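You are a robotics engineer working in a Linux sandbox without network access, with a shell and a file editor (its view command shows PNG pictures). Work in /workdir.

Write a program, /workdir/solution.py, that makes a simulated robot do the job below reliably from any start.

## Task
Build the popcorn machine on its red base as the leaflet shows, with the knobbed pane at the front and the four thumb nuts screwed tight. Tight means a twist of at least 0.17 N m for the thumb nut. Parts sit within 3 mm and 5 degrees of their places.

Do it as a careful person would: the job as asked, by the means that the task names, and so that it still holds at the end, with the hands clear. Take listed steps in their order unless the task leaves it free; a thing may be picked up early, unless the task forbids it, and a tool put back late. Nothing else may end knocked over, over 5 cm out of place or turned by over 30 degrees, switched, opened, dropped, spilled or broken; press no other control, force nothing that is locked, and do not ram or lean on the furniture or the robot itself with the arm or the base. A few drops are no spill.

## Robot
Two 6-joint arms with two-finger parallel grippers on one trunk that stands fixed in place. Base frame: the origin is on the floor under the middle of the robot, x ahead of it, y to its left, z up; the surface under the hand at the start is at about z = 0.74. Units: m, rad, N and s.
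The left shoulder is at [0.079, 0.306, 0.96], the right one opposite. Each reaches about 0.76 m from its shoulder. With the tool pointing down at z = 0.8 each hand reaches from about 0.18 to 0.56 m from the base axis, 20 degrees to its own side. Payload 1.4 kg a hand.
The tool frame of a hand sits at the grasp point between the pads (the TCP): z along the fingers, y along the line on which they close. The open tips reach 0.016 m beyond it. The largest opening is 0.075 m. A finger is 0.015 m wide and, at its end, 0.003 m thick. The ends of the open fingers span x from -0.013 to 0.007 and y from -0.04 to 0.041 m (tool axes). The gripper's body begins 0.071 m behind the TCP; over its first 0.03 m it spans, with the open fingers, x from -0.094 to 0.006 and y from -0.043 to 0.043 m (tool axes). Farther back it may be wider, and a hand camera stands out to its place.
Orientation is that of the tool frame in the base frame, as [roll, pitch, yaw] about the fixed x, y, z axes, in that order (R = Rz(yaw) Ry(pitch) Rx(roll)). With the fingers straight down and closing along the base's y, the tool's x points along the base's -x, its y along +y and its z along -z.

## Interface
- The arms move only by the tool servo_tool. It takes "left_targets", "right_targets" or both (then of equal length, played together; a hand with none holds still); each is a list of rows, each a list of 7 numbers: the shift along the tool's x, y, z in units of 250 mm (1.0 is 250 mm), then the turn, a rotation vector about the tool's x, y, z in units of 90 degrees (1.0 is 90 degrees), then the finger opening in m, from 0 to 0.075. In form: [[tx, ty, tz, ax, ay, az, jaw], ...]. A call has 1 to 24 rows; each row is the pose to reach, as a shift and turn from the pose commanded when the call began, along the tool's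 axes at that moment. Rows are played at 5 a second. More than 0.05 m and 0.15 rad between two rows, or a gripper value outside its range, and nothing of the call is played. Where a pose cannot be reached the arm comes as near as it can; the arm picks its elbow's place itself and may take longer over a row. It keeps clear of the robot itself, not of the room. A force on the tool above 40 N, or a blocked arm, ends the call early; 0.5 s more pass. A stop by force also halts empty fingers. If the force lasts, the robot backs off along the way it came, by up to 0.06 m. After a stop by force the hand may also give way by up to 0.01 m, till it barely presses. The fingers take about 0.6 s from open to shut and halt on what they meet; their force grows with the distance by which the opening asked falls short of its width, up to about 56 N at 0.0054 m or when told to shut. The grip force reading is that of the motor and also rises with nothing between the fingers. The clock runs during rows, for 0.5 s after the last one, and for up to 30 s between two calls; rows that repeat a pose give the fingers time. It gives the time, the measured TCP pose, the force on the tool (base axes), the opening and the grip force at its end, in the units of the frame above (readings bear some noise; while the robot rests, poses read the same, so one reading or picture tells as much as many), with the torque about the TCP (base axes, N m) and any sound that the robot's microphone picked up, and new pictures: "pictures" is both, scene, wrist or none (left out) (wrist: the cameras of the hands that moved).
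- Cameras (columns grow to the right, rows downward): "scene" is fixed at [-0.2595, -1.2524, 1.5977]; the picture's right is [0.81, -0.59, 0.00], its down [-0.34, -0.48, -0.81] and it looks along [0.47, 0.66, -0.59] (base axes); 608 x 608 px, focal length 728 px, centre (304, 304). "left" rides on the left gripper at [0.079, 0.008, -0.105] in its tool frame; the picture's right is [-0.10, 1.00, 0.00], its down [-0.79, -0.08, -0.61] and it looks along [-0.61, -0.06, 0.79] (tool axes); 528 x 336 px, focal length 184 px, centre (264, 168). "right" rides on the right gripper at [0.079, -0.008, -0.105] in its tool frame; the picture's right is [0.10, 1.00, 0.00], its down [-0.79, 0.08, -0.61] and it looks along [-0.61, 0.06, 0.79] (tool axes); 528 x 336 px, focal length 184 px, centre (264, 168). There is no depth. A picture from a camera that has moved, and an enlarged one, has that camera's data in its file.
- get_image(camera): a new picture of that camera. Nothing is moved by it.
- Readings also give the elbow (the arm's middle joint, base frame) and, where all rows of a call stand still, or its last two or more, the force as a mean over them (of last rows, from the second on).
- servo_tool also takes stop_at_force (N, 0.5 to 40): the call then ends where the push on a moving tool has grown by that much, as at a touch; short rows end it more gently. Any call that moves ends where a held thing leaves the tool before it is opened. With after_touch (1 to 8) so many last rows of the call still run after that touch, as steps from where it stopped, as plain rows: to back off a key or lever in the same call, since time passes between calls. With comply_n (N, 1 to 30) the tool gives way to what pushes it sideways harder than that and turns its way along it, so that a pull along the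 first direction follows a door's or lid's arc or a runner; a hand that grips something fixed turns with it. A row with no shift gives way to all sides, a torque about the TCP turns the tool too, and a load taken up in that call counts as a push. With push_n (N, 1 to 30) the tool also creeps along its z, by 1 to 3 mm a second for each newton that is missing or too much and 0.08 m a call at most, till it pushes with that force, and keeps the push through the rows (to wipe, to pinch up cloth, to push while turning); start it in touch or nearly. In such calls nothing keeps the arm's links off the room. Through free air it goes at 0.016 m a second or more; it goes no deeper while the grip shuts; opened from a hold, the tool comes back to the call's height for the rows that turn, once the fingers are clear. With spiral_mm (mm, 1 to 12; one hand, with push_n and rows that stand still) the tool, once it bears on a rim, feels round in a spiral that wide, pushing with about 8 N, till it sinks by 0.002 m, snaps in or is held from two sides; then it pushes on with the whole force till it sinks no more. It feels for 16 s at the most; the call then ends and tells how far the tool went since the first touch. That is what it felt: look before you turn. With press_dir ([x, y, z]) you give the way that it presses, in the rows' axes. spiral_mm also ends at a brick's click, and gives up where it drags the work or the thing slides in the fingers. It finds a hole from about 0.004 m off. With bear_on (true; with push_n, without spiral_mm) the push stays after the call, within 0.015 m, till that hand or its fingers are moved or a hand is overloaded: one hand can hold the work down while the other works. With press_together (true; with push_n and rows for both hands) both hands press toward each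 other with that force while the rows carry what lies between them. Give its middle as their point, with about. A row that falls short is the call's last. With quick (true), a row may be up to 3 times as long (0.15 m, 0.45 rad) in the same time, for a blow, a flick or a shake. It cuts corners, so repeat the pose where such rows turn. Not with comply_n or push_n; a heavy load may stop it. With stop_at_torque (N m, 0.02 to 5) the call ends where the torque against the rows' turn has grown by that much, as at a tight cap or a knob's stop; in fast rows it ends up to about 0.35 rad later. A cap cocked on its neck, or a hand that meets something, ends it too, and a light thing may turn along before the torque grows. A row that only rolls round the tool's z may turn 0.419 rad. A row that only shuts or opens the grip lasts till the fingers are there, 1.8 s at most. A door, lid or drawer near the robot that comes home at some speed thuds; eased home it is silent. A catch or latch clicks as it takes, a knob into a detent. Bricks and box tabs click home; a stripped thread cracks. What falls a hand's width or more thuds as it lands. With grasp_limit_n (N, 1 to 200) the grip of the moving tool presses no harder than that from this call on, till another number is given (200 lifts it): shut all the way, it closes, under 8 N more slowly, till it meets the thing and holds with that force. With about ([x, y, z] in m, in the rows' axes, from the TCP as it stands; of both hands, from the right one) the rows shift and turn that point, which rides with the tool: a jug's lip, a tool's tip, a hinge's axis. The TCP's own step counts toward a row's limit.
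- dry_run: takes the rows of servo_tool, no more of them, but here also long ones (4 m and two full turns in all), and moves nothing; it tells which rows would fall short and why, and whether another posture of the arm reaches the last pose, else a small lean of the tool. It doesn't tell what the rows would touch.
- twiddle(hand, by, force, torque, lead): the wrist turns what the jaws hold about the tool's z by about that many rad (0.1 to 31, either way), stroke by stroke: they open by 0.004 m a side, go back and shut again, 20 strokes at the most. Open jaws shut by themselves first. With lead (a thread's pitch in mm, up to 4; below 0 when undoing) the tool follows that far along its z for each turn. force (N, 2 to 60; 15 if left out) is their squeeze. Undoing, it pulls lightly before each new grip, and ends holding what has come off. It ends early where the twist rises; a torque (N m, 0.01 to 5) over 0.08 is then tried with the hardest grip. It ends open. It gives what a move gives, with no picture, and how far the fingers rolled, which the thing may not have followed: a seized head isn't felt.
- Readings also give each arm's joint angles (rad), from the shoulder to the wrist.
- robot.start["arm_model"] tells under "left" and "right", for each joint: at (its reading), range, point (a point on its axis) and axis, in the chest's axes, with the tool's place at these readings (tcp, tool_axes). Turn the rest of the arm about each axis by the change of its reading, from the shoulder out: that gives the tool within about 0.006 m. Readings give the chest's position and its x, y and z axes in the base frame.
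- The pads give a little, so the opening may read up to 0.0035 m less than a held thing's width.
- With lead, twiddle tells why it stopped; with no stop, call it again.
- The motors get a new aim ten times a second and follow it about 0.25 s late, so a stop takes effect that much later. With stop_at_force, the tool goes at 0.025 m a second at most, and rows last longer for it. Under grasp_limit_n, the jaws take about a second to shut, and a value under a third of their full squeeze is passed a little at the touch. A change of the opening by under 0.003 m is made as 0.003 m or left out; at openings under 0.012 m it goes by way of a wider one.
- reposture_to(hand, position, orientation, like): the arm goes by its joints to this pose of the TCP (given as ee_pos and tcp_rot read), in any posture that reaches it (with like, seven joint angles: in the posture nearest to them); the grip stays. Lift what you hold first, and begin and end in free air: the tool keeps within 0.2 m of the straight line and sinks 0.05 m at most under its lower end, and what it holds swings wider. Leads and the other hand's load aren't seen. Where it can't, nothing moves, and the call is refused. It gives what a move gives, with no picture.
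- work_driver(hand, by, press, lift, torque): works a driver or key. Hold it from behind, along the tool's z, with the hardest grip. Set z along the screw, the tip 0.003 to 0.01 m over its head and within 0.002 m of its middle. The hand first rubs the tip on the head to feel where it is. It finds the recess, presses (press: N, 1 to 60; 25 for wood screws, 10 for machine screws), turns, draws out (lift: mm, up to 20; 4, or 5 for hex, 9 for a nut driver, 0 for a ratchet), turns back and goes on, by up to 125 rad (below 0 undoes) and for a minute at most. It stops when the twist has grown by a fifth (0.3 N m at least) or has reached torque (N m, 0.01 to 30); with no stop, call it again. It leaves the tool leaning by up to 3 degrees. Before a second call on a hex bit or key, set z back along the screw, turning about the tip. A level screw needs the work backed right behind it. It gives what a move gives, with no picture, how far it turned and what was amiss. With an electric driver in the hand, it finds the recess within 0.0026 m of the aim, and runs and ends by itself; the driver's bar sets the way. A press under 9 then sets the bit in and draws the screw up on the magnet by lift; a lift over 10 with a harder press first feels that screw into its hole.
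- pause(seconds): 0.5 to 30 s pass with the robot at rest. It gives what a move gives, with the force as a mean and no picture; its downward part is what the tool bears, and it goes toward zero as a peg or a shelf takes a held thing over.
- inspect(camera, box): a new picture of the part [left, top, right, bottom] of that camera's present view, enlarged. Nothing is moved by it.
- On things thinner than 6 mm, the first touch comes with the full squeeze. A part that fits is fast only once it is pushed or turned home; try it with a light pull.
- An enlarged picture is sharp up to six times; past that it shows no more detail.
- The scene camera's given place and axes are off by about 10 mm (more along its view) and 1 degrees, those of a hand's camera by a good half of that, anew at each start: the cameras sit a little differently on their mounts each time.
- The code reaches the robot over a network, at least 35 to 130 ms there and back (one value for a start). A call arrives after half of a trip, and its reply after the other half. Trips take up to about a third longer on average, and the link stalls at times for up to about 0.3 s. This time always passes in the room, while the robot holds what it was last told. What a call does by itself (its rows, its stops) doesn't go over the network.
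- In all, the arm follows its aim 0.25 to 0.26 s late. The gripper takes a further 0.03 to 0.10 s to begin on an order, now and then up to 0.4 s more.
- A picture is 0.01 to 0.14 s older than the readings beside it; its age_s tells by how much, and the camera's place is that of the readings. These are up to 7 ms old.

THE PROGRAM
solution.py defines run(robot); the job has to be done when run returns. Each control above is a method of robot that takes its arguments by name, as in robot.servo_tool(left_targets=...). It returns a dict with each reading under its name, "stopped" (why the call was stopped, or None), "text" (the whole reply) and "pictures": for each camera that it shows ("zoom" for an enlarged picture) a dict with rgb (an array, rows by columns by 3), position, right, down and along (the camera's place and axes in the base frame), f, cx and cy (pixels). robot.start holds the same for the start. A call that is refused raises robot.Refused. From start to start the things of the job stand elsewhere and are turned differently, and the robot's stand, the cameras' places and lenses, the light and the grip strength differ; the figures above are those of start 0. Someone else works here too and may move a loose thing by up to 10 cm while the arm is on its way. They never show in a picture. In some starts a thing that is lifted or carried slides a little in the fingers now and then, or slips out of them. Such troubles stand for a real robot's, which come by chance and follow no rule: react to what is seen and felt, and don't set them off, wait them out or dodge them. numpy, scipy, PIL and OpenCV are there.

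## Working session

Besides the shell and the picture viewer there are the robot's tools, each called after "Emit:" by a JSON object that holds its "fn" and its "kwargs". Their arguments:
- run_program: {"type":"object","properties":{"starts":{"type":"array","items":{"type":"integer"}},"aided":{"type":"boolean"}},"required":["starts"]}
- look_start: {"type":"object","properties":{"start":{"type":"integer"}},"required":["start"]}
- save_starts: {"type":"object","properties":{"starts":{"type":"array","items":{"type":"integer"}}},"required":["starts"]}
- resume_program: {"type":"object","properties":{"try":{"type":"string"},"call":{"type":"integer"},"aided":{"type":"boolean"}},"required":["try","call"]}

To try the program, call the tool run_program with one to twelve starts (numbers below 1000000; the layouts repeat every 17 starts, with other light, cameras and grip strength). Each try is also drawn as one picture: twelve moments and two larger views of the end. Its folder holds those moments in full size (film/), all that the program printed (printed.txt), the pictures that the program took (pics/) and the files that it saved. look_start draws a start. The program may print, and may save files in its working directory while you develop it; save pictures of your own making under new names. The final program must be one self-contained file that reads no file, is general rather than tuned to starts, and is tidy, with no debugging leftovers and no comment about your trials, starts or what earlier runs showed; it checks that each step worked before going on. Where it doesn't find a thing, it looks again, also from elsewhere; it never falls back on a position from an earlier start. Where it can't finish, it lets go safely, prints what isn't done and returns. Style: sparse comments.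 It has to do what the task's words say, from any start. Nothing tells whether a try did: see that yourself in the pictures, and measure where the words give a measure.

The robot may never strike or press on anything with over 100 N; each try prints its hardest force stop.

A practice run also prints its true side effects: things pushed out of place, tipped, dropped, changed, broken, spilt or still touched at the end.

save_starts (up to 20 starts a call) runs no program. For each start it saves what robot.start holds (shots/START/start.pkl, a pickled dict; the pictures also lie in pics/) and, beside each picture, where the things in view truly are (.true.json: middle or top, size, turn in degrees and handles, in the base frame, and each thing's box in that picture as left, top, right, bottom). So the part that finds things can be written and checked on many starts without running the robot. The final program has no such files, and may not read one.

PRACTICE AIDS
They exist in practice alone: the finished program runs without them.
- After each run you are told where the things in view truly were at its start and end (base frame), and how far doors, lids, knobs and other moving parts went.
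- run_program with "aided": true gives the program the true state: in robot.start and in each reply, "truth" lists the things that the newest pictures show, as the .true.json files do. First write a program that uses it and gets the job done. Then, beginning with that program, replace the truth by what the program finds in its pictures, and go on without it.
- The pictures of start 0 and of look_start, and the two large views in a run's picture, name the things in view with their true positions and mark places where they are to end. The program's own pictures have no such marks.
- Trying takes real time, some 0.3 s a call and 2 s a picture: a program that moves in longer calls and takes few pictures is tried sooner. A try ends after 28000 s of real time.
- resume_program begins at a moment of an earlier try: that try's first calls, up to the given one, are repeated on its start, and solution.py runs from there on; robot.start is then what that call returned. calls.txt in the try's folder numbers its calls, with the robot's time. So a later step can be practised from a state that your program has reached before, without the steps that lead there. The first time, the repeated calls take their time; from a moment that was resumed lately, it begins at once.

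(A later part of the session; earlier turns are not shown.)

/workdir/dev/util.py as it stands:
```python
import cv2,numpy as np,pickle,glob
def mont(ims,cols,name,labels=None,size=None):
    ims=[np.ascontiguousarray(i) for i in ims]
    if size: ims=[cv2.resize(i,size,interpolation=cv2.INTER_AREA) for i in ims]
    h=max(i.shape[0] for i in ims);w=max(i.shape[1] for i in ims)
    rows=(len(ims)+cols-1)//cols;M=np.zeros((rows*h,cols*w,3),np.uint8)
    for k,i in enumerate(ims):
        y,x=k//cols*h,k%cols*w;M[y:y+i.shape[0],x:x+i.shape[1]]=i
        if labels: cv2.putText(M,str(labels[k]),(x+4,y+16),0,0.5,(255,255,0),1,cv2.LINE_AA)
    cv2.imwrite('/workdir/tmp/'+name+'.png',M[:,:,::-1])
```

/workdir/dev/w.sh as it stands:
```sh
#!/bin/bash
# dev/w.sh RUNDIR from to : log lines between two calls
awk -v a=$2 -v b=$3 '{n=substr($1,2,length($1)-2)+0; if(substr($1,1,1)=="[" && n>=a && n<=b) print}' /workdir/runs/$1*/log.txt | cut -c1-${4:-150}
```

```bash
cd /workdir && dev/w.sh 033_start0 1066 1122 120 | grep -v "view" | grep -v settle; cat dev/m.py
```

```text
[1067]    fit 1067_564 nut/r 0.69 0.63 [-0.4 -0.7  0.7 -5.7  5.3  0. ]
[1067]    fit 1067_565 roof/r 0.70 0.30 [0.  1.4 0.6 0.5 0.6 0.1]
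[1067]    fit 1067_566 frame/r 0.59 0.85 [-1.9 -4.   1.3 -8.1  0.1 -2.4]
[1069]    fit 1069_567 nut/l 0.49 0.74 [ 0.   0.4 -1.1  7.2 -5.8 -0. ]
[1069]    fit 1069_568 roof/l 0.00 0.87 [ 2.1 -4.4 -2.1  5.2  8.5 -4.5]
[1069]    fit 1069_569 frame/l 0.00 0.08 [ -1.1   1.8   3.6 -11.5   5.9 -13.8]
[1069]    sight [-0.2  0.8  0.1  0.6  0.2 -0.5] [-0.5 -0.6  0.4 -4.1  3.7  1.1] [-0.1  0.3 -1.   0.1 -0.2 -0. ]
[1069]    leans [array([3.1, 2. ]), array([3.1, 2. ])]
[1069] hover [ 0.4 -1.2  2.6  1.4 -4.6 -0. ]
[1072]    fit 1072_570 nut/r 0.68 0.63 [-0.7 -0.6  0.  -4.4  4.1 -0.1]
[1072]    fit 1072_571 roof/r 0.74 0.29 [ 0.1 -0.3  0.3  0.7  0.4 -0.8]
[1072]    fit 1072_572 frame/r 0.45 0.85 [-0.5 -0.9  0.9 -0.2  3.6  0.4]
[1074]    fit 1074_573 nut/l 0.39 0.40 [ 0.6  0.6 -0.5 -3.2  3.  -0. ]
[1074]    fit 1074_574 roof/l 0.68 0.92 [ 2.7  2.8  2.4 -4.2  0.8  1.8]
[1074]    fit 1074_575 frame/l 0.49 0.85 [ 2.4  2.   0.9 -0.1 -0.5  1. ]
[1074]    sight [ 1.1 -0.   0.5 -3.  -1.9  0.8] [ -1.2  -1.4   0.8 -14.6  13.2  -1.1] [ 2.3  2.2  0.5 -0.1  4.9 -5.4]
[1074]    leans [array([1.2, 0.7]), array([1.2, 0.7])]
[1074] hover [  4.7   2.8   0.5   9.  -19.9   0. ]
[1077]    fit 1077_576 nut/r 0.68 0.57 [ 1.   1.5 -0.  11.  -6.8 -0.1]
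[1077]    fit 1077_577 roof/r 0.70 0.29 [-0.1  2.3  0.4  0.7 -0.2  5. ]
[1077]    fit 1077_578 frame/r 0.00 0.50 [-0.3  1.4  1.7  0.5 -0.3 -5.1]
[1079]    fit 1079_579 nut/l 0.00 0.96 [   5.8    6.6   -3.5  370.7 -278.7   -0.8]
[1079]    fit 1079_580 roof/l 0.72 0.91 [ 2.8  1.8  2.1 -1.2 -0.3 -0.7]
[1079]    fit 1079_581 frame/l 0.57 0.68 [-1.2  0.7 -0.8  8.6  1.3 -1.8]
[1079]    sight [-0.2  2.  -0.6  2.6  0.9  0.5] [ 0.9  0.9 -0.5 10.5 -8.8 -0. ] [ 2.7  1.7  2.1 -0.9 -0.1 -0.7]
[1079]    leans [array([1.7, 0.8]), array([1.7, 0.8])]
[1079] hover [-0.2 -0.7 -1.3 -5.4  1.   0. ]
[1087] CHECKPOINT trouble_1087 time 1678
[1087] TROUBLE the nut missed its stud persist>install>start_nut:2031
[1088] strokes [ 3  2  0  0 19 20 21  3]
[1088] direct nut 0.8
[1094]    fit 1094_582 nut/r 0.80 0.72 [ 0.1  0.4 -0.2  1.3  0.1 -0. ]
[1098]    fit 1098_583 nut/r 0.76 0.63 [ 0.3  0.1  0.8  0.8 -0.2  0. ]
[1098]    fit 1098_584 roof/r 0.72 0.33 [-0.5 -1.3  0.7  0.7  1.  -4.9]
[1098]    fit 1098_585 frame/r 0.65 0.93 [-0.2 -0.9  0.9 -1.2  0.3 -1.5]
[1100]    fit 1100_586 nut/l 0.00 0.01 [  10.2    9.9   -2.5  374.9 -277.5   -1.9]
[1100]    fit 1100_587 roof/l 0.74 0.88 [ 2.5  2.4  0.9 -1.2 -1.5 -0.1]
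[1100]    fit 1100_588 frame/l 0.56 0.87 [-0.2  0.1 -0.2  0.   0.2 -0.1]
[1100]    sight [-0.3 -1.2  0.4 -0.1  0.5 -0.6] [ 0.2  0.3 -0.3  0.7 -1.1 -0. ] [ 2.3  2.3  0.9 -0.5 -0.6 -0.7]
[1100]    leans [array([1.7, 0.9]), array([1.7, 0.9])]
[1100] hover [-1.3 -2.2  1.5 -6.7  3.5 -0. ]
[1103]    fit 1103_589 nut/r 0.71 0.61 [-0.1 -0.4 -0.1 -1.5  2.   0. ]
[1103]    fit 1103_590 roof/r 0.73 0.30 [-0.1 -1.   0.3  0.7  0.5 -2.8]
[1103]    fit 1103_591 frame/r 0.41 0.90 [-0.1 -0.6  0.   0.   0.  -0.1]
[1105]    fit 1105_592 nut/l 0.58 0.48 [  8.   -1.5  -1.9  30.4 -27.9  12.5]
[1105]    fit 1105_593 roof/l 0.71 0.87 [-1.3  0.2  0.7 -1.4 -0.3  1.8]
[1105]    fit 1105_594 frame/l 0.62 0.75 [-0.3 -0.3  0.   0.  -0.  -0.1]
[1105]    sight [-0.2 -1.  -0.4  0.2 -0.1 -0.5] [ 0.3  0.5 -0.4  5.1 -1.9  0.9] [ 2.8  3.7  1.3 -0.9 -0.6  1.7]
[1105]    leans [array([2. , 1.3]), array([2. , 1.3])]
[1105] hover [-1.6 -1.6 -0.6 -5.   1.6 -0. ]
[1108]    fit 1108_595 nut/r 0.70 0.61 [-1.  -0.4  0.8 -4.6  4.9  0.1]
[1108]    fit 1108_596 roof/r 0.73 0.29 [ 0.1 -0.2  0.4  0.7  0.4 -1. ]
[1108]    fit 1108_597 frame/r 0.53 0.94 [-1.3 -2.   1.7 -0.4  2.4 -2.6]
[1110]    fit 1110_598 nut/l 0.41 0.27 [ 0.1  0.5 -1.3  4.5 -3.4 -0. ]
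[1110]    fit 1110_599 roof/l 0.00 0.86 [ 1.9 -0.5  1.2 -5.  -4.6  0.8]
[1110]    fit 1110_600 frame/l 0.50 0.82 [ 1.2  6.3  3.3  3.8  0.1 -0.5]
[1110]    sight [ 0.7  0.6  0.3 -0.5 -1.   0.8] [-0.5 -0.9  0.6 -6.   5.2 -1.2] [ 0.4  0.3 -1.   0.  -0.7 -0. ]
[1110]    leans [array([-0.7, -0.2]), array([-0.7, -0.2])]
[1110] hover [  5.9   2.6   0.4   0.7 -13.8  -0. ]
[1113]    fit 1113_601 nut/r 0.68 0.61 [ 0.2 -0.1 -0.1  0.5  0.3  0. ]
[1113]    fit 1113_602 roof/r 0.75 0.32 [ 0.1  1.   0.3  0.7 -0.1  2.2]
[1113]    fit 1113_603 frame/r 0.00 0.50 [  1.7   1.8  -0.8  -5.8  -3.7 -12.2]
[1115]    fit 1115_604 nut/l 0.40 0.50 [  -1.1   -5.9    0.3 -364.7  269.2   -3.9]
[1115]    fit 1115_605 roof/l 0.00 0.86 [  3.2  -4.3   0.4  -5.5 -14.9   9.1]
[1115]    fit 1115_606 frame/l 0.46 0.77 [ 1.5  3.2  2.5  3.   6.1 -4.4]
[1115]    sight [ 0.8  1.  -0.3  0.3  0.2  0.6] [-0.2 -0.1  0.1 -5.8  1.1  2. ] [-2.4 -1.1 -1.5 -0.9  0.1  0.1]
[1115]    leans [array([-2.7,  0.6]), array([-2.7,  0.6])]
[1115] hover [ 5.1  2.8 -0.4 11.1 -6.  -0. ]
[1119]    fit 1119_607 nut/r 0.67 0.61 [-0.3 -0.   0.5  3.1 -0.8 -0. ]
[1119]    fit 1119_608 roof/r 0.71 0.33 [-0.1  1.4  0.6  1.   0.3  1.9]
[1119]    fit 1119_609 frame/r 0.00 0.00 [ 2.3 -3.4  1.   1.6 11.5  9.5]
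[1121]    fit 1121_610 nut/l 0.00 0.99 [   4.7    5.6   -3.9  376.7 -283.7    0.2]
[1121]    fit 1121_611 roof/l 0.72 0.88 [ 2.5  1.3  1.6 -1.5 -1.3 -0.3]
[1121]    fit 1121_612 frame/l 0.53 0.72 [-4.8 -3.3 -0.  -7.1  1.7  7.2]
[1121]    sight [-1.2  0.6  0.1  0.4  0.5 -0.7] [-0.   0.   0.   4.6 -0.4 -0.1] [ 2.3  1.1  1.7 -1.3 -0.9 -1.6]
[1121]    leans [array([1.4, 1. ]), array([1.4, 1. ])]
[1121] hover [-5.2 -0.1 -0.5  1.3  4.   0. ]
[1122] CHECKPOINT trouble_1122 time 1710
[1122] TROUBLE the nut could not be held over its place persist>install>start_nut>hover:1882
import sys,glob,cv2
sys.path.insert(0,'/workdir/dev')
from util import mont
ims=[];labels=[]
for k in sys.argv[1:]:
    if 's' in k or k[0]=='0': run=glob.glob('/workdir/runs/%s*'%k.replace('s','_start'))[0];continue
    one=k.endswith('a') or k.endswith('b');f=sorted(glob.glob(run+'/fits/*_%s.jpg'%k.rstrip('ab')))[0];im=cv2.imread(f)[...,::-1]
    for i in (['ab'.index(k[-1])] if one else range(im.shape[1]//528)): ims.append(im[:,528*i:528*i+528]);labels.append(f.split('/')[-1][:-4])
mont(ims,3,'x',labels)
```

```bash
cd /workdir && python dev/m.py 033s0 595 597 598 599 600 612 && echo ok
```

```text
ok
```

View /workdir/tmp/x.png

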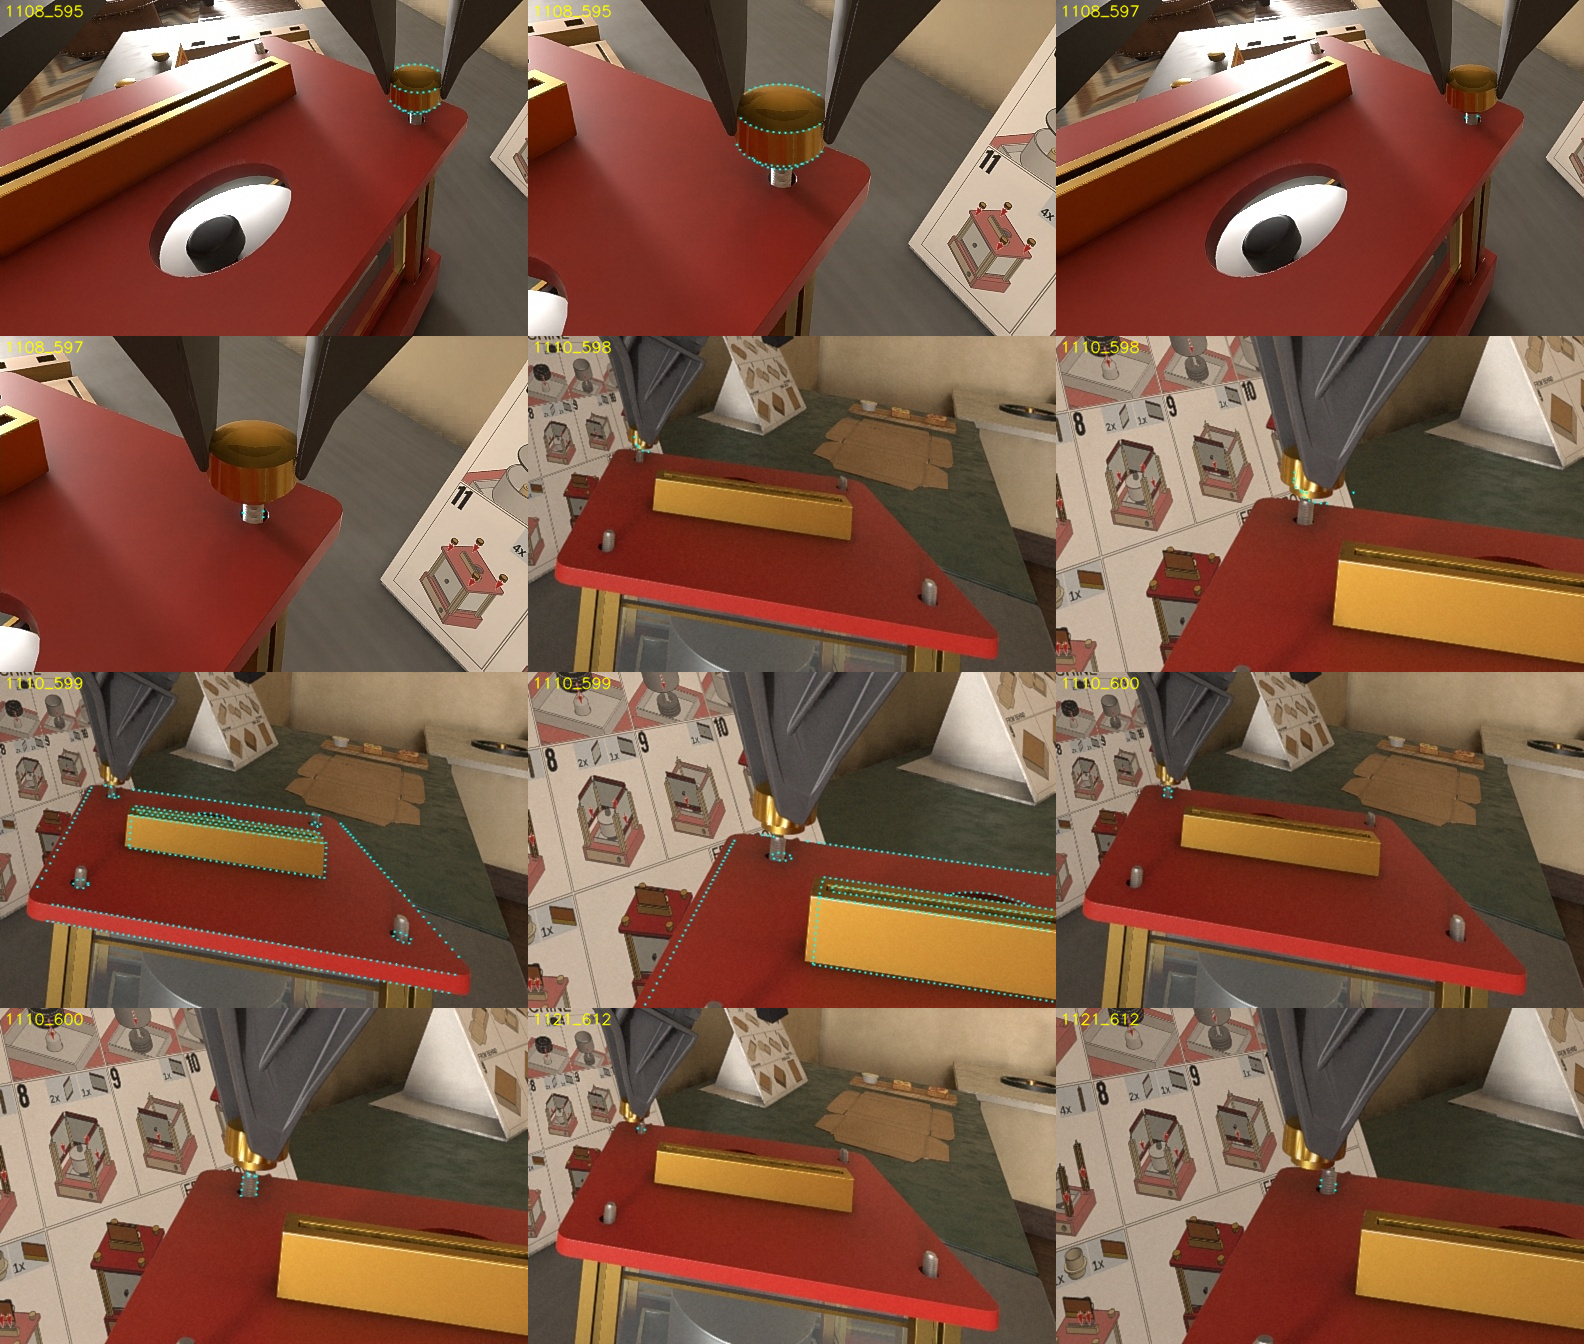

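```bash
cd /workdir && dev/w.sh 033_start12 2485 2760 105 | grep -v "view\|leans\|settle [4567]\|CHECK" | awk 'NR>14' | head -120
```

```text
[2519]    fit 2519_963 nut/l 0.39 0.96 [   1.8   -3.2   -4.  -210.5   21.3   -2. ]
[2519]    fit 2519_964 roof/l 0.59 0.87 [-5.2  5.9  6.2  5.6  1.9  0.9]
[2519]    fit 2519_965 frame/l 0.69 0.79 [ 0.1  0.8 -0.7 -0.4  0.2 -0. ]
[2519]    sight [ 1.7  2.4 -0.4  3.  -0.4  0.5] [  0.1   2.5  -2.5 -22.    5.7   1.3] [ 0.5 -0.6 -2.7 -6.
[2519] hover [  0.   -0.1  -1.1 -16.6 -19.8   0. ]
[2522]    fit 2522_966 nut/r 0.55 0.29 [-0.2 -2.   2.1 23.3 -1.6 -0. ]
[2522]    fit 2522_967 roof/r 0.71 0.99 [-0.3 -0.6  1.9  1.3 -1.1 -1.4]
[2522]    fit 2522_968 frame/r 0.45 0.86 [ 0.2 -0.5  0.   0.   0.1 -0. ]
[2524]    fit 2524_969 nut/l 0.00 0.00 [  3.9  18.8 -21.9 408.3 -47.3  -0.5]
[2524]    fit 2524_970 roof/l 0.64 0.89 [-0.2  0.9 -1.1  0.1  0.8  1.9]
[2524]    fit 2524_971 frame/l 0.55 0.80 [ 0.1  0.6 -0.3 -0.2  0.1 -0.1]
[2524]    sight [-0.1 -0.3 -0.6 -0.9 -1.3 -0.1] [-0.2 -1.9  1.9 22.7 -5.4 -0.3] [-0.3  1.  -1.1 -0.1  0.8
[2524] hover [ 1.2 -1.5  2.7 11.9 13.8 -0. ]
[2527]    fit 2527_972 nut/r 0.58 0.22 [ 0.  -0.5  0.3 -0.8  0.4 -0. ]
[2527]    fit 2527_973 roof/r 0.77 0.99 [-0.   0.6  1.3  0.7 -0.5  0.8]
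[2527]    fit 2527_974 frame/r 0.00 0.50 [ 0.2 -0.2 -1.4  7.6  1.2 -2.6]
[2529]    fit 2529_975 nut/l 0.00 0.52 [ 14.   16.5  -4.5 432.3 -57.6  -4.5]
[2529]    fit 2529_976 roof/l 0.66 0.91 [ 0.1 -0.1 -0.4  0.3  0.6  0.8]
[2529]    fit 2529_977 frame/l 0.39 0.17 [-1.3  2.8 -1.8  3.8  1.6 -3.3]
[2529]    sight [-0.2  1.1 -0.8 -1.1  0.4  0.5] [-0.  -0.6  0.4 -0.8  0.5  1.5] [ 0.  -0.1 -0.5 -0.6  0.9
[2529] hover [ 2.3 -1.6 -0.4  3.2  9.1 -0. ]
[2532]    fit 2532_978 nut/r 0.57 0.25 [ 0.4  0.2 -0.1  1.1  0.5  0.1]
[2532]    fit 2532_979 roof/r 0.77 0.99 [ 0.4 -0.1  1.2  0.6 -0.5  0.9]
[2532]    fit 2532_980 frame/r 0.00 0.67 [-0.6 -0.2  1.4 -2.2  6.6 -1.6]
[2534]    fit 2534_981 nut/l 0.38 0.99 [ 0.6  3.5 -5.8  0.7  0.4  0. ]
[2534]    fit 2534_982 roof/l 0.65 0.91 [-0.7 -3.7  4.6 -1.9  1.6 -1. ]
[2534]    fit 2534_983 frame/l 0.00 0.60 [-1.6  3.2 -0.6 -2.   0.7 -0.1]
[2534]    sight [ 0.3 -0.7  0.8  1.1  0.8  0.1] [ 0.2  4.2 -3.4 12.3 -0.2 -2.1] [-0.1  0.5 -2.  -3.9  0.9
[2534] hover [-3.6  2.4 -4.6  7.3 12.7 -0. ]
[2537]    fit 2537_984 nut/r 0.59 0.26 [ -0.7  -3.9   3.1 -13.1   4.4   0.2]
[2537]    fit 2537_985 roof/r 0.77 1.00 [-0.9 -0.1  1.3  0.8 -1.  -2.4]
[2537]    fit 2537_986 frame/r 0.00 0.50 [-4.7  0.4 -0.3  4.5  0.3  0.4]
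[2539]    fit 2539_987 nut/l 0.00 0.96 [  2.9  11.1  -8.6 462.1 -54.1   0.9]
[2539]    fit 2539_988 roof/l 0.63 0.86 [ 0.7  0.9 -0.7 -1.3  0.7  2.3]
[2539]    fit 2539_989 frame/l 0.67 0.68 [-0.2  0.1  2.9  0.6 -0.7 -1.7]
[2539]    sight [-0.4 -0.5 -0.3 -0.1 -1.4 -0.5] [ -0.2  -3.6   3.  -12.2  -0.1   1.5] [ 0.6  1.  -0.8 -0.
[2539] hover [  0.4  -0.5   2.9  -5.  -12.3   0. ]
[2540]   settle 3 -2.2 [  1.2   0.1   2.1   1.3 -10.8  -0.8] [ 0.7  0.7 -5.5]
[2549]    fit 2549_990 nut/r 0.55 0.29 [-0.3 -0.4  0.7  0.7  0.2  0. ]
[2549]    fit 2549_991 roof/r 0.72 1.00 [ 0.1  0.7  1.3  0.8 -0.4  0.1]
[2549]    fit 2549_992 frame/r 0.38 0.94 [ 0.5 -1.5  3.2 -3.2  5.2 -8.1]
[2551]    fit 2551_993 nut/l 0.39 0.99 [ -0.4   0.5  -4.3 -20.9   3.2  -0.2]
[2551]    fit 2551_994 roof/l 0.61 0.86 [ 0.7 -1.   3.3 -1.2  0.7  2. ]
[2551]    fit 2551_995 frame/l 0.39 0.86 [ 0.2  0.9 -0.4 -0.2  0.1 -0. ]
[2551]    sight [ 0.2  0.4  0.1 -0.3  2.3 -0. ] [-0.1  1.5 -1.3  0.7  4.  -0.4] [ 0.2 -1.3 -2.4 -3.9 -0.9
[2551] hover [ 0.1  0.2 -0.4  4.8 -4.7 -0. ]
[2552]   settle 3 -1.3 [ 0.2  0.   1.3  1.5 -3.6  2.3] [ 0.7  0.2 -5.3]
[2561]    fit 2561_996 nut/r 0.55 0.26 [ 0.2 -1.4  1.1 -0.3  1.2 -0.1]
[2561]    fit 2561_997 roof/r 0.74 1.00 [-0.4 -0.1  1.4  0.9 -0.6 -1.3]
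[2561]    fit 2561_998 frame/r 0.55 0.80 [ 0.  -2.3  1.5  1.8 -2.8  4. ]
[2563]    fit 2563_999 nut/l 0.00 0.95 [  4.    7.9  -9.  401.5 -48.8   0.4]
[2563]    fit 2563_1000 roof/l 0.64 0.85 [ 0.9  1.1 -0.6 -0.9  0.4  2.6]
[2563]    fit 2563_1001 frame/l 0.53 0.71 [-0.2 -1.3  0.7  0.5 -0.   0.1]
[2563]    sight [-0.2 -0.4 -0.2  0.1 -1.9 -0.1] [-0.1 -1.4  1.3 -1.  -3.5 -0.2] [ 0.7  1.1 -0.7 -0.4  0. 
[2563] hover [-0.1 -0.3  2.8 -1.6 -6.3  0. ]
[2564]   settle 3 -2.0 [ 0.3  0.2  2.   0.5 -4.2  0.6] [ 0.8  0.5 -5.8]
[2573]    fit 2573_1002 nut/r 0.58 0.23 [ 0.3 -0.3  0.1 -3.2  1.2  0. ]
[2573]    fit 2573_1003 roof/r 0.70 0.99 [ 0.1  0.5  1.5  0.5 -1.2 -1.1]
[2573]    fit 2573_1004 frame/r 0.00 0.00 [-8.7  2.9 -1.1 -0.7  0.9 -3.9]
[2575]    fit 2575_1005 nut/l 0.00 0.98 [  2.5   4.9 -10.5 403.1 -51.5  -6.2]
[2575]    fit 2575_1006 roof/l 0.63 0.91 [ 1.   0.6 -0.4 -0.7  1.1  2.7]
[2575]    fit 2575_1007 frame/l 0.00 0.31 [ 3.5 -0.1  0.3 -5.3 -3.8  5.1]
[2575]    sight [ 0.2  0.5 -0.  -0.5 -0.4 -0. ] [ 0.  -0.5  0.3 -2.7  1.2  0.3] [ 0.8  0.7 -0.5 -0.6  0.8
[2575] hover [ -0.7  -1.9  -0.7 -11.9   7.1   0. ]
[2578]    fit 2578_1008 nut/r 0.57 0.28 [-0.3 -0.3  0.3  2.5 -0.5 -0.1]
[2578]    fit 2578_1009 roof/r 0.71 0.99 [ 0.3  0.   1.4  0.7 -0.9 -0.2]
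[2578]    fit 2578_1010 frame/r 0.56 0.70 [-0.1 -3.   0.5  2.7 -1.6 -2. ]
[2580]    fit 2580_1011 nut/l 0.00 0.84 [  0.9  11.1  -7.5 465.3 -62.9   0.1]
[2580]    fit 2580_1012 roof/l 0.65 0.90 [ 0.6  0.4 -0.5 -1.1  0.8  2.3]
[2580]    fit 2580_1013 frame/l 0.50 0.55 [-1.8  4.1  0.8  4.1  7.4 -3. ]
[2580]    sight [ 0.4  0.  -0.1 -0.1  0.3  0.1] [ 0.1 -0.1  0.1  1.4 -2.2  1.2] [ 0.4  0.4 -0.7 -1.1  0.6
[2580] hover [ 1.7  0.8  0.7  7.4 -5.2  0. ]
[2583]    fit 2583_1014 nut/r 0.55 0.27 [ 0.2  0.1 -0.2 -0.2  0.4  0.1]
[2583]    fit 2583_1015 roof/r 0.71 1.00 [-0.1  0.1  1.   0.5 -0.7  0.1]
[2583]    fit 2583_1016 frame/r 0.00 0.90 [-0.5  1.8  0.5 -4.2 -0.7  6.7]
[2585]    fit 2585_1017 nut/l 0.40 0.98 [ 1.3  3.8 -5.5  8.3 -0.6  0.1]
[2585]    fit 2585_1018 roof/l 0.64 0.90 [-0.3 -3.6  4.7 -2.7  2.4  0.8]
[2585]    fit 2585_1019 frame/l 0.39 0.60 [-1.5  2.7  0.3  0.4  4.   4.8]
[2585]    sight [-0.2 -0.3  0.2  0.4  2.2  0.3] [ 0.2  4.1 -3.3 12.6 -0.5 -0.4] [ 0.5  0.8 -1.5 -4.3  0.1
[2585] hover [-3.1  3.  -3.6 12.2  6.2 -0. ]
[2588]    fit 2588_1020 nut/r 0.59 0.29 [ -0.9  -4.2   3.5 -10.7   5.7   1.2]
[2588]    fit 2588_1021 roof/r 0.75 1.00 [-0.7 -0.3  1.1  0.5 -0.7 -2.1]
[2588]    fit 2588_1022 frame/r 0.41 0.87 [ 0.7 -0.2  0.   0.   0.1 -0.1]
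[2590]    fit 2590_1023 nut/l 0.39 0.99 [  4.6  -3.    5.5 -25.2  24.7 -11.8]
[2590]    fit 2590_1024 roof/l 0.61 0.85 [-2.1  3.3 -5.6  0.  -1.8  5.7]
[2590]    fit 2590_1025 frame/l 0.61 0.73 [-0.5 -1.5  0.4  0.3 -0.1  0.2]
[2590]    sight [-0.3 -0.2 -1.1 -1.1 -4.9 -0.4] [ -0.4  -8.2   6.8 -27.3   0.5  -2.1] [1.2 2.1 1.4 3.8 1.
[2590] hover [  4.9  -1.9   8.1 -11.  -21.3   0. ]
[2591] TROUBLE the nut could not be held over its place persist>install>start_nut>hover:1882
[2592] strokes [ 7  7 24 24 24 24 23 12]
[2592] direct nut 0.41
[2598]    fit 2598_1026 nut/r 0.60 0.17 [ 0.1  3.5 -2.8 12.5  1.2  0.4]
[2601]    fit 2601_1027 nut/r 0.63 0.15 [ 0.3  0.9 -0.2  3.9  1.   0.2]
[2601]    fit 2601_1028 roof/r 0.69 0.99 [ 0.2  0.2  0.7  0.7 -0.3 -1.5]
[2601]    fit 2601_1029 frame/r 0.60 0.91 [-0.1  1.3  0.4 -0.  -0.   0.1]
[2603]    fit 2603_1030 nut/l 0.45 0.94 [   2.3   -3.    -4.1 -221.5   -3.4   -4.7]
[2603]    fit 2603_1031 roof/l 0.50 0.90 [-3.4 -0.8  5.2 -2.3 -2.8  4.6]
[2603]    fit 2603_1032 frame/l 0.64 0.76 [-0.2  2.3  2.2 -2.5  4.5 -5.1]
[2603]    sight [0.2 0.2 0.7 2.8 3.3 0.2] [ -0.3   3.3  -3.  -16.7   2.9   0.7] [ 1.9 -2.7 -2.8 -8.7  0. 
[2603] hover [ -3.7   0.   -1.5  -3.  -20.8  -0. ]
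[2606]    fit 2606_1033 nut/r 0.63 0.14 [ 0.3 -1.9  1.7 23.1  0.9 -0.1]
[2606]    fit 2606_1034 roof/r 0.83 0.99 [ 0.2 -0.   1.   0.5 -0.2 -2.8]
[2606]    fit 2606_1035 frame/r 0.41 0.81 [-0.3 -0.1 -0.   0.  -0.   0. ]
[2608]    fit 2608_1036 nut/l 0.00 0.99 [  3.2   8.7  -8.9 400.9   7.1  -0.2]
[2608]    fit 2608_1037 roof/l 0.69 0.87 [-0.1  0.8 -0.4 -0.8  1.3  1.9]
[2608]    fit 2608_1038 frame/l 0.62 0.77 [ 0.   0.3 -0.2 -0.1  0.1 -0. ]
[2608]    sight [ 0.1  0.  -0.2 -2.2  0.  -0.2] [ 0.1 -2.   1.9 22.  -2.1 -0.1] [-0.2  1.  -0.5 -0.6  1. 
[2608] hover [ 3.1 -0.   2.8 10.7 16.3 -0. ]
[2611]    fit 2611_1039 nut/r 0.62 0.15 [-0.1 -0.4  0.4 -0.3  0.7  0.1]
[2611]    fit 2611_1040 roof/r 0.81 0.99 [ 0.2  0.4  1.1 -0.  -0.5  0.8]
[2611]    fit 2611_1041 frame/r 0.00 0.47 [-2.4 -3.2 -0.2  2.9  4.4 -5.8]
[2613]    fit 2613_1042 nut/l 0.00 0.51 [  3.   15.6 -17.8 426.8   5.   -1.6]
[2613]    fit 2613_1043 roof/l 0.68 0.88 [-0.3  0.4 -0.6 -0.5  1.3  0.9]
[2613]    fit 2613_1044 frame/l 0.39 0.13 [-0.5  0.9 -1.7 -3.8 -2.3 -5.1]
[2613]    sight [-0.   0.6 -0.  -0.8 -0.2  0.4] [ 0.1 -0.5  0.4 -1.8  0.2 -0.3] [-0.3  0.4 -0.8 -1.   1.3
[2613] hover [ 3.3 -1.3 -0.6 -1.3  5.3  0. ]
[2616]    fit 2616_1045 nut/r 0.61 0.14 [ 0.  -0.3 -0.1  1.   0.8  0.1]
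[2616]    fit 2616_1046 roof/r 0.80 1.00 [-0.1 -0.3  0.8  0.1 -0.3  1.9]
[2616]    fit 2616_1047 frame/r 0.49 0.77 [ 0.6 -2.8  1.6  8.4 -4.9  3. ]
[2618]    fit 2618_1048 nut/l 0.40 0.97 [   2.7   -2.4   -3.8 -216.3   -4.8   -0.6]
```

```bash
cd /workdir && python dev/m.py 033s12 996b 997a 998b 999b 1000a 1017b 1023b 1030b 1048b && echo ok; cat src/30_vision.py; grep -n "def stud_shape" -A6 src/20_shapes.py; grep -n "def nut_shape" -A8 src/20_shapes.py;  grep -n "def views" -B22 -A8 src/70_scene.py src/50_world.py
```

```text
ok
# ---------------------------------------------------------------- pictures

def spread_of(shift, angle):
    """The covariance of a pose, from how far it may be shifted (mm) and turned (mrad) along each axis."""
    return np.diag(np.r_[np.ones(3) * shift, np.ones(3) * angle] * MM) ** 2


def unhidden(points, eye, screens):
    seen = np.ones(len(points), bool)
    for shape, T, grow in screens:
        back = inv(T)
        seen[seen] = ~shape.hides(apply(back, points[seen]), apply(back, eye), grow)
    return seen


def hand_screen(picture, grow=0.003):
    return [(hand_solids(picture.jaw), picture.tool, grow)]


class Picture:
    """A hand camera's picture, with what is known of the hand that took it."""

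    def __init__(self, data, arm):
        self.rgb, self.f, self.arm = data['rgb'], data['f'], arm
        self.centre = np.array([data['cx'], data['cy']]) - 0.5
        self.size = np.array(self.rgb.shape[1::-1])
        self.q, self.jaw = arm.q.copy(), arm.gap
        self.smooth = cv2.GaussianBlur(self.rgb.astype(np.float32), (0, 0), 0.7)
        self.place()

    def place(self):
        self.tool = self.arm.pose(self.q)
        self.T = self.tool @ self.arm.mount

    def project(self, points):
        local = apply(inv(self.T), points)
        return self.centre + self.f * local[..., :2] / np.maximum(local[..., 2:], MM)

    def shows(self, points, screens=()):
        pixels = self.project(points)
        seen = (pixels > 3).all(1) & (pixels < self.size - 4).all(1)
        seen[seen] = unhidden(points[seen], self.T[:3, 3], screens)
        return seen

    def sample(self, pixels):
        pixels = pixels.astype(np.float32)
        return cv2.remap(self.smooth, pixels[..., 0], pixels[..., 1], cv2.INTER_LINEAR, borderMode=cv2.BORDER_REPLICATE)


def edge_points(shape, T, picture, screens, spacing=5):
    """Visible points on the shape's edges: places, pixels and the edges' normals in the picture."""
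    ends = apply(T, shape.segments(apply(inv(T), picture.T[:3, 3])))
    pixels = picture.project(ends)
    along = pixels[:, 1] - pixels[:, 0]
    ahead = (apply(inv(picture.T), ends)[..., 2] > 0.01).all(1)
    counts = np.minimum(norm(along, axis=1), 3000) * ahead / spacing
    total = np.r_[0, np.cumsum(counts)]
    marks = np.arange(0.5, total[-1])
    index = np.searchsorted(total, marks) - 1
    share = ((marks - total[index]) / counts[index])[:, None]
    points = ends[index, 0] + share * (ends[index, 1] - ends[index, 0])
    seen = picture.shows(points, [(shape, T, -0.12 * MM), *screens])
    along = unit(along[index[seen]])
    return points[seen], picture.project(points[seen]), np.c_[-along[:, 1], along[:, 0]]


def edge_candidates(picture, pixels, normals, reach):
    """Offsets and strengths of the picture's edges across each model edge."""
    steps = np.arange(-reach - 1, reach + 2)
    across = pixels[:, None] + steps[:, None] * normals[:, None]
    along = np.c_[normals[:, 1], -normals[:, 0]][:, None]
    left, middle, right = (picture.sample(across + k * along) for k in (-1.5, 0, 1.5))
    profile = (left + middle + right) / 3
    slope = norm(profile[:, 2:] - profile[:, :-2], axis=2) / 2
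    askew = (norm(right - left, axis=2)[:, 2:-2] / 3 / (slope[:, 1:-1] + 1)) ** 2
    before, here, after = slope[:, :-2], slope[:, 1:-1], slope[:, 2:]
    peaks = np.where((here > before) & (here >= after), here, 0)
    offsets = steps[2:-2] + 0.5 * (before - after) / np.minimum(before + after - 2 * here, -1e-6)
    best = np.argsort(-peaks, 1)[:, :6]
    peaks, offsets, askew = (np.take_along_axis(a, best, 1) for a in (peaks, offsets, askew))
    return offsets.clip(-reach, reach), peaks ** 2 / (peaks ** 2 + 20) * (1 + peaks / 100) / (1 + 4 * askew)


def edge_jacobian(picture, T, points, normals):
    local = apply(inv(picture.T), points)
    depth = local[:, 2:]
    rate = np.c_[normals, -(normals * local[:, :2]).sum(1, keepdims=True) / depth] * picture.f / depth @ picture.T[:3, :3].T
    return np.c_[rate, np.cross(points - T[:3, 3], rate)]


def soft_match(misses, strengths, sigma):
    weights = strengths * np.exp(-0.5 * (misses / sigma) ** 2)
    total = weights.sum(1)
    return (weights * misses).sum(1) / (total + 1e-9), total / (total + 0.25) / (4 * max(sigma, 0.7) ** 2)


def refine(views, T, prior, spread, reaches=(12, 5, 3)):
    """Fit a pose to the edges in views of (shape, picture, screens); gives pose, score and the edges' normal equations."""
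    stiffness = np.linalg.inv(spread)
    for reach in reaches:
        found = []
        for shape, picture, screens in views:
            points, pixels, normals = edge_points(shape, T, picture, screens)
            if len(points):
                found.append((edge_jacobian(picture, T, points, normals), *edge_candidates(picture, pixels, normals, reach + 2)))
        if not found:
            return T, 0.0, np.zeros((6, 6)), np.zeros(6)
        J, offsets, strengths = map(np.concatenate, zip(*found))
        step, home = np.zeros(6), diff(prior, T)
        for sigma in np.geomspace(reach / 2, max(reach / 6, 0.6), 8):
            miss, weight = soft_match(offsets - (J @ step)[:, None], strengths, sigma)
            weight *= min(1, 80 / len(weight))
            information = J.T @ (J * weight[:, None])
            step += np.linalg.solve(information + stiffness, J.T @ (weight * miss) + stiffness @ (home - step))
        T = nudge(T, step)
    hits = (strengths.clip(0, 1) * np.exp(-0.5 * ((offsets - (J @ step)[:, None]) / 0.8) ** 2)).max(1)
    # Each degree of freedom counts alike in the score, however few edges pin it down.
    share = np.linalg.det(np.linalg.solve(J.T @ J + 2 * stiffness, J.T @ (J * hits[:, None]) + 2 * stiffness * hits.mean()))
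    return T, abs(share) ** (1 / 6) * len(hits) / (len(hits) + 5), information, stiffness @ diff(T, prior)


def edge_field(image, blur):
    """Edge directions as doubled angles, nearly free of contrast."""
    gx, gy = cv2.Sobel(image, -1, 1, 0) / 8, cv2.Sobel(image, -1, 0, 1) / 8
    xx, xy, yy = (gx * gx).sum(2), (gx * gy).sum(2), (gy * gy).sum(2)
    return cv2.GaussianBlur(np.dstack([xx - yy, 2 * xy]) / (xx + yy + 60)[..., None], (0, 0), blur)


def doubled(normals):
    return np.c_[normals[:, 0] ** 2 - normals[:, 1] ** 2, 2 * normals[:, 0] * normals[:, 1]].astype(np.float32)


def peaks_of(response, count, window):
    response = response.astype(np.float32)
    rows, columns = np.nonzero(response == cv2.dilate(response, np.ones((window, window))))
    best = np.argsort(-response[rows, columns])[:count]
    return np.c_[columns[best], rows[best]]


def shifted(view, T, spread, reach, count=3):
    """Poses near T at which the shape's edges, slid across the picture, fit best."""
    shape, picture, screens = view
    points, pixels, normals = edge_points(shape, T, picture, screens)
    if len(points) < 8:
        return []
    field = np.pad(edge_field(picture.smooth, 2), ((reach, reach), (reach, reach), (0, 0)))
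    side = 2 * reach + 1
    response = sum(field[v:v + side, u:u + side] @ n for (u, v), n in zip(pixels.round().astype(int), doubled(normals)))
    J = edge_jacobian(picture, T, points, normals)
    solve = np.linalg.solve(J.T @ J / len(J) + 4 * np.linalg.inv(spread), J.T @ normals / len(J))
    return [nudge(T, solve @ (peak - reach)) for peak in peaks_of(response, count, 7)]


def merit(result, prior, spread):
    step = diff(result[0], prior)
    return result[1] - 0.004 * step @ np.linalg.solve(spread, step)


def fit(views, prior, spread, reach=40):
    starts = shifted(views[0], prior, spread, reach) + [prior]
    return max((refine(views, T, prior, spread) for T in starts), key=lambda result: merit(result, prior, spread))


def colour_scores(picture, pixels):
    """How much the pixels look like each of COLOURS, judged against the table's grey."""
    r, g, b = np.moveaxis(np.log(picture.sample(pixels) / picture.arm.grey + 0.03), -1, 0)

    def over(value, width=0.07):
        return 0.5 + 0.5 * np.tanh(value / width / 2)

    plain = over(0.3 - abs(r - g)) * over(0.38 - abs(g - b))
    return np.stack([over(r - g - 0.6), over(g - b - 0.5) * over(0.65 - r + g), over(-0.3 - np.maximum(r, g)),
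                     over(g - 0.1) * over(0.3 - r + g) * over(0.6 - g + b), plain], -1)


def colour_match(view, T):
    shape, picture, screens = view
    points = apply(T, shape.spots[:, :3])
    seen = picture.shows(points, [(shape, T, -2.2 * MM), *screens])
    if not seen.any():
        return 0.5
    scores = colour_scores(picture, picture.project(points[seen])[None])[0]
    kinds = shape.spots[seen, 3].astype(int)
    return np.mean([scores[kinds == kind, kind].mean() for kind in set(kinds)])


180:def stud_shape(d=5.9, z=7.4, tip=3.9, h=9):
181-    shape = Shape().cone(d, -1, d, z).cone(d, z, tip, h).ring(tip, h)
182-    return shape.paint('steel', circle(d, 4)).paint('steel', circle(2, h, 4))
183-
184-
185-def pane_shape(a, knob=False, t=3, h=129):
186-    shape = Shape(2 * PI if knob else PI).block(a, t, 0, h, opaque=False)
201:def nut_shape(d=24.6, z0=4, z1=14.3, collar=17, h=17.8):
202-    shape = Shape().cone(d, z0, d, z1).ring(d, z0).ring(d, z1).cone(collar, 0, collar, z0).ring(collar, 0)
203-    return shape.drum(d, z1, 10, h - 0.5).paint('gold', circle(14, h - 1, 6)).paint('gold', circle(d, 9))
204-
205-
206-def cup_shape(d=40.5, h=42, inner=36, flange=53.2, f0=18.3, f1=21):
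207-    shape = Shape().cone(d - 1, f1, d, h).ring(d, h).ring(inner, h).cone(flange, f0, flange, f1).ring(flange, f0).ring(flange, f1)
208-    return shape.drum(d - 3, 0, d - 1, f0).paint('cream', circle(38, h)).paint('cream', circle(d, 32))
209-
src/50_world.py-111-            else:
src/50_world.py-112-                target = arm.q + draw.random() * (goal - arm.q) + scatter * draw.normal((0, -1, 0, -1, 0, 0))
src/50_world.py-113-            grow(mine, target.clip(np.maximum(LOW + 0.06, (-9, -9, 0.5, -9, -9, -9)), HIGH - 0.06))
src/50_world.py-114-            if grow(trees[1 - k % 2], mine[-1][-1]):
src/50_world.py-115-                rest, path = trees[0][-1] + trees[1][-1][-2::-1], []
src/50_world.py-116-                while len(rest) > 1:
src/50_world.py-117-                    rest = next((rest[j:] for j in range(len(rest) - 1, 1, -1) if advance(rest[0], rest[j]) == 1), rest[1:])
src/50_world.py-118-                    path.append(rest[0])
src/50_world.py-119-                return path
src/50_world.py-120-        if margin > 0.008:
src/50_world.py-121-            return self.route(arm, goal, margin / 2)
src/50_world.py-122-        raise Trouble('no free way for the %s arm' % arm.name)
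src/50_world.py-123-
src/50_world.py-124-    def travel(self, arm, goal):
src/50_world.py-125-        if not arm.glide(self.route(arm, goal), 0.7 if arm.held else 1.0):
src/50_world.py-126-            raise Trouble('the %s arm was stopped on its way' % arm.name)
src/50_world.py-127-
src/50_world.py-128-    def screens(self, arm, *things):
src/50_world.py-129-        """What may hide these things from the arm's camera, apart from its own hand."""
src/50_world.py-130-        out = [(other.shape, other.pose(), 0.001) for other in self.things if other not in things and len(other.shape.lines)]
src/50_world.py-131-        return out + [(hand_solids(self.other(arm).gap), self.other(arm).pose(), 0.003)]
src/50_world.py-132-
src/50_world.py:133:    def views(self, shape, pictures, *things):
src/50_world.py-134-        return [(shape, picture, hand_screen(picture, 0.0015) + self.screens(picture.arm, *things)) for picture in pictures]
src/50_world.py-135-
src/50_world.py-136-
```

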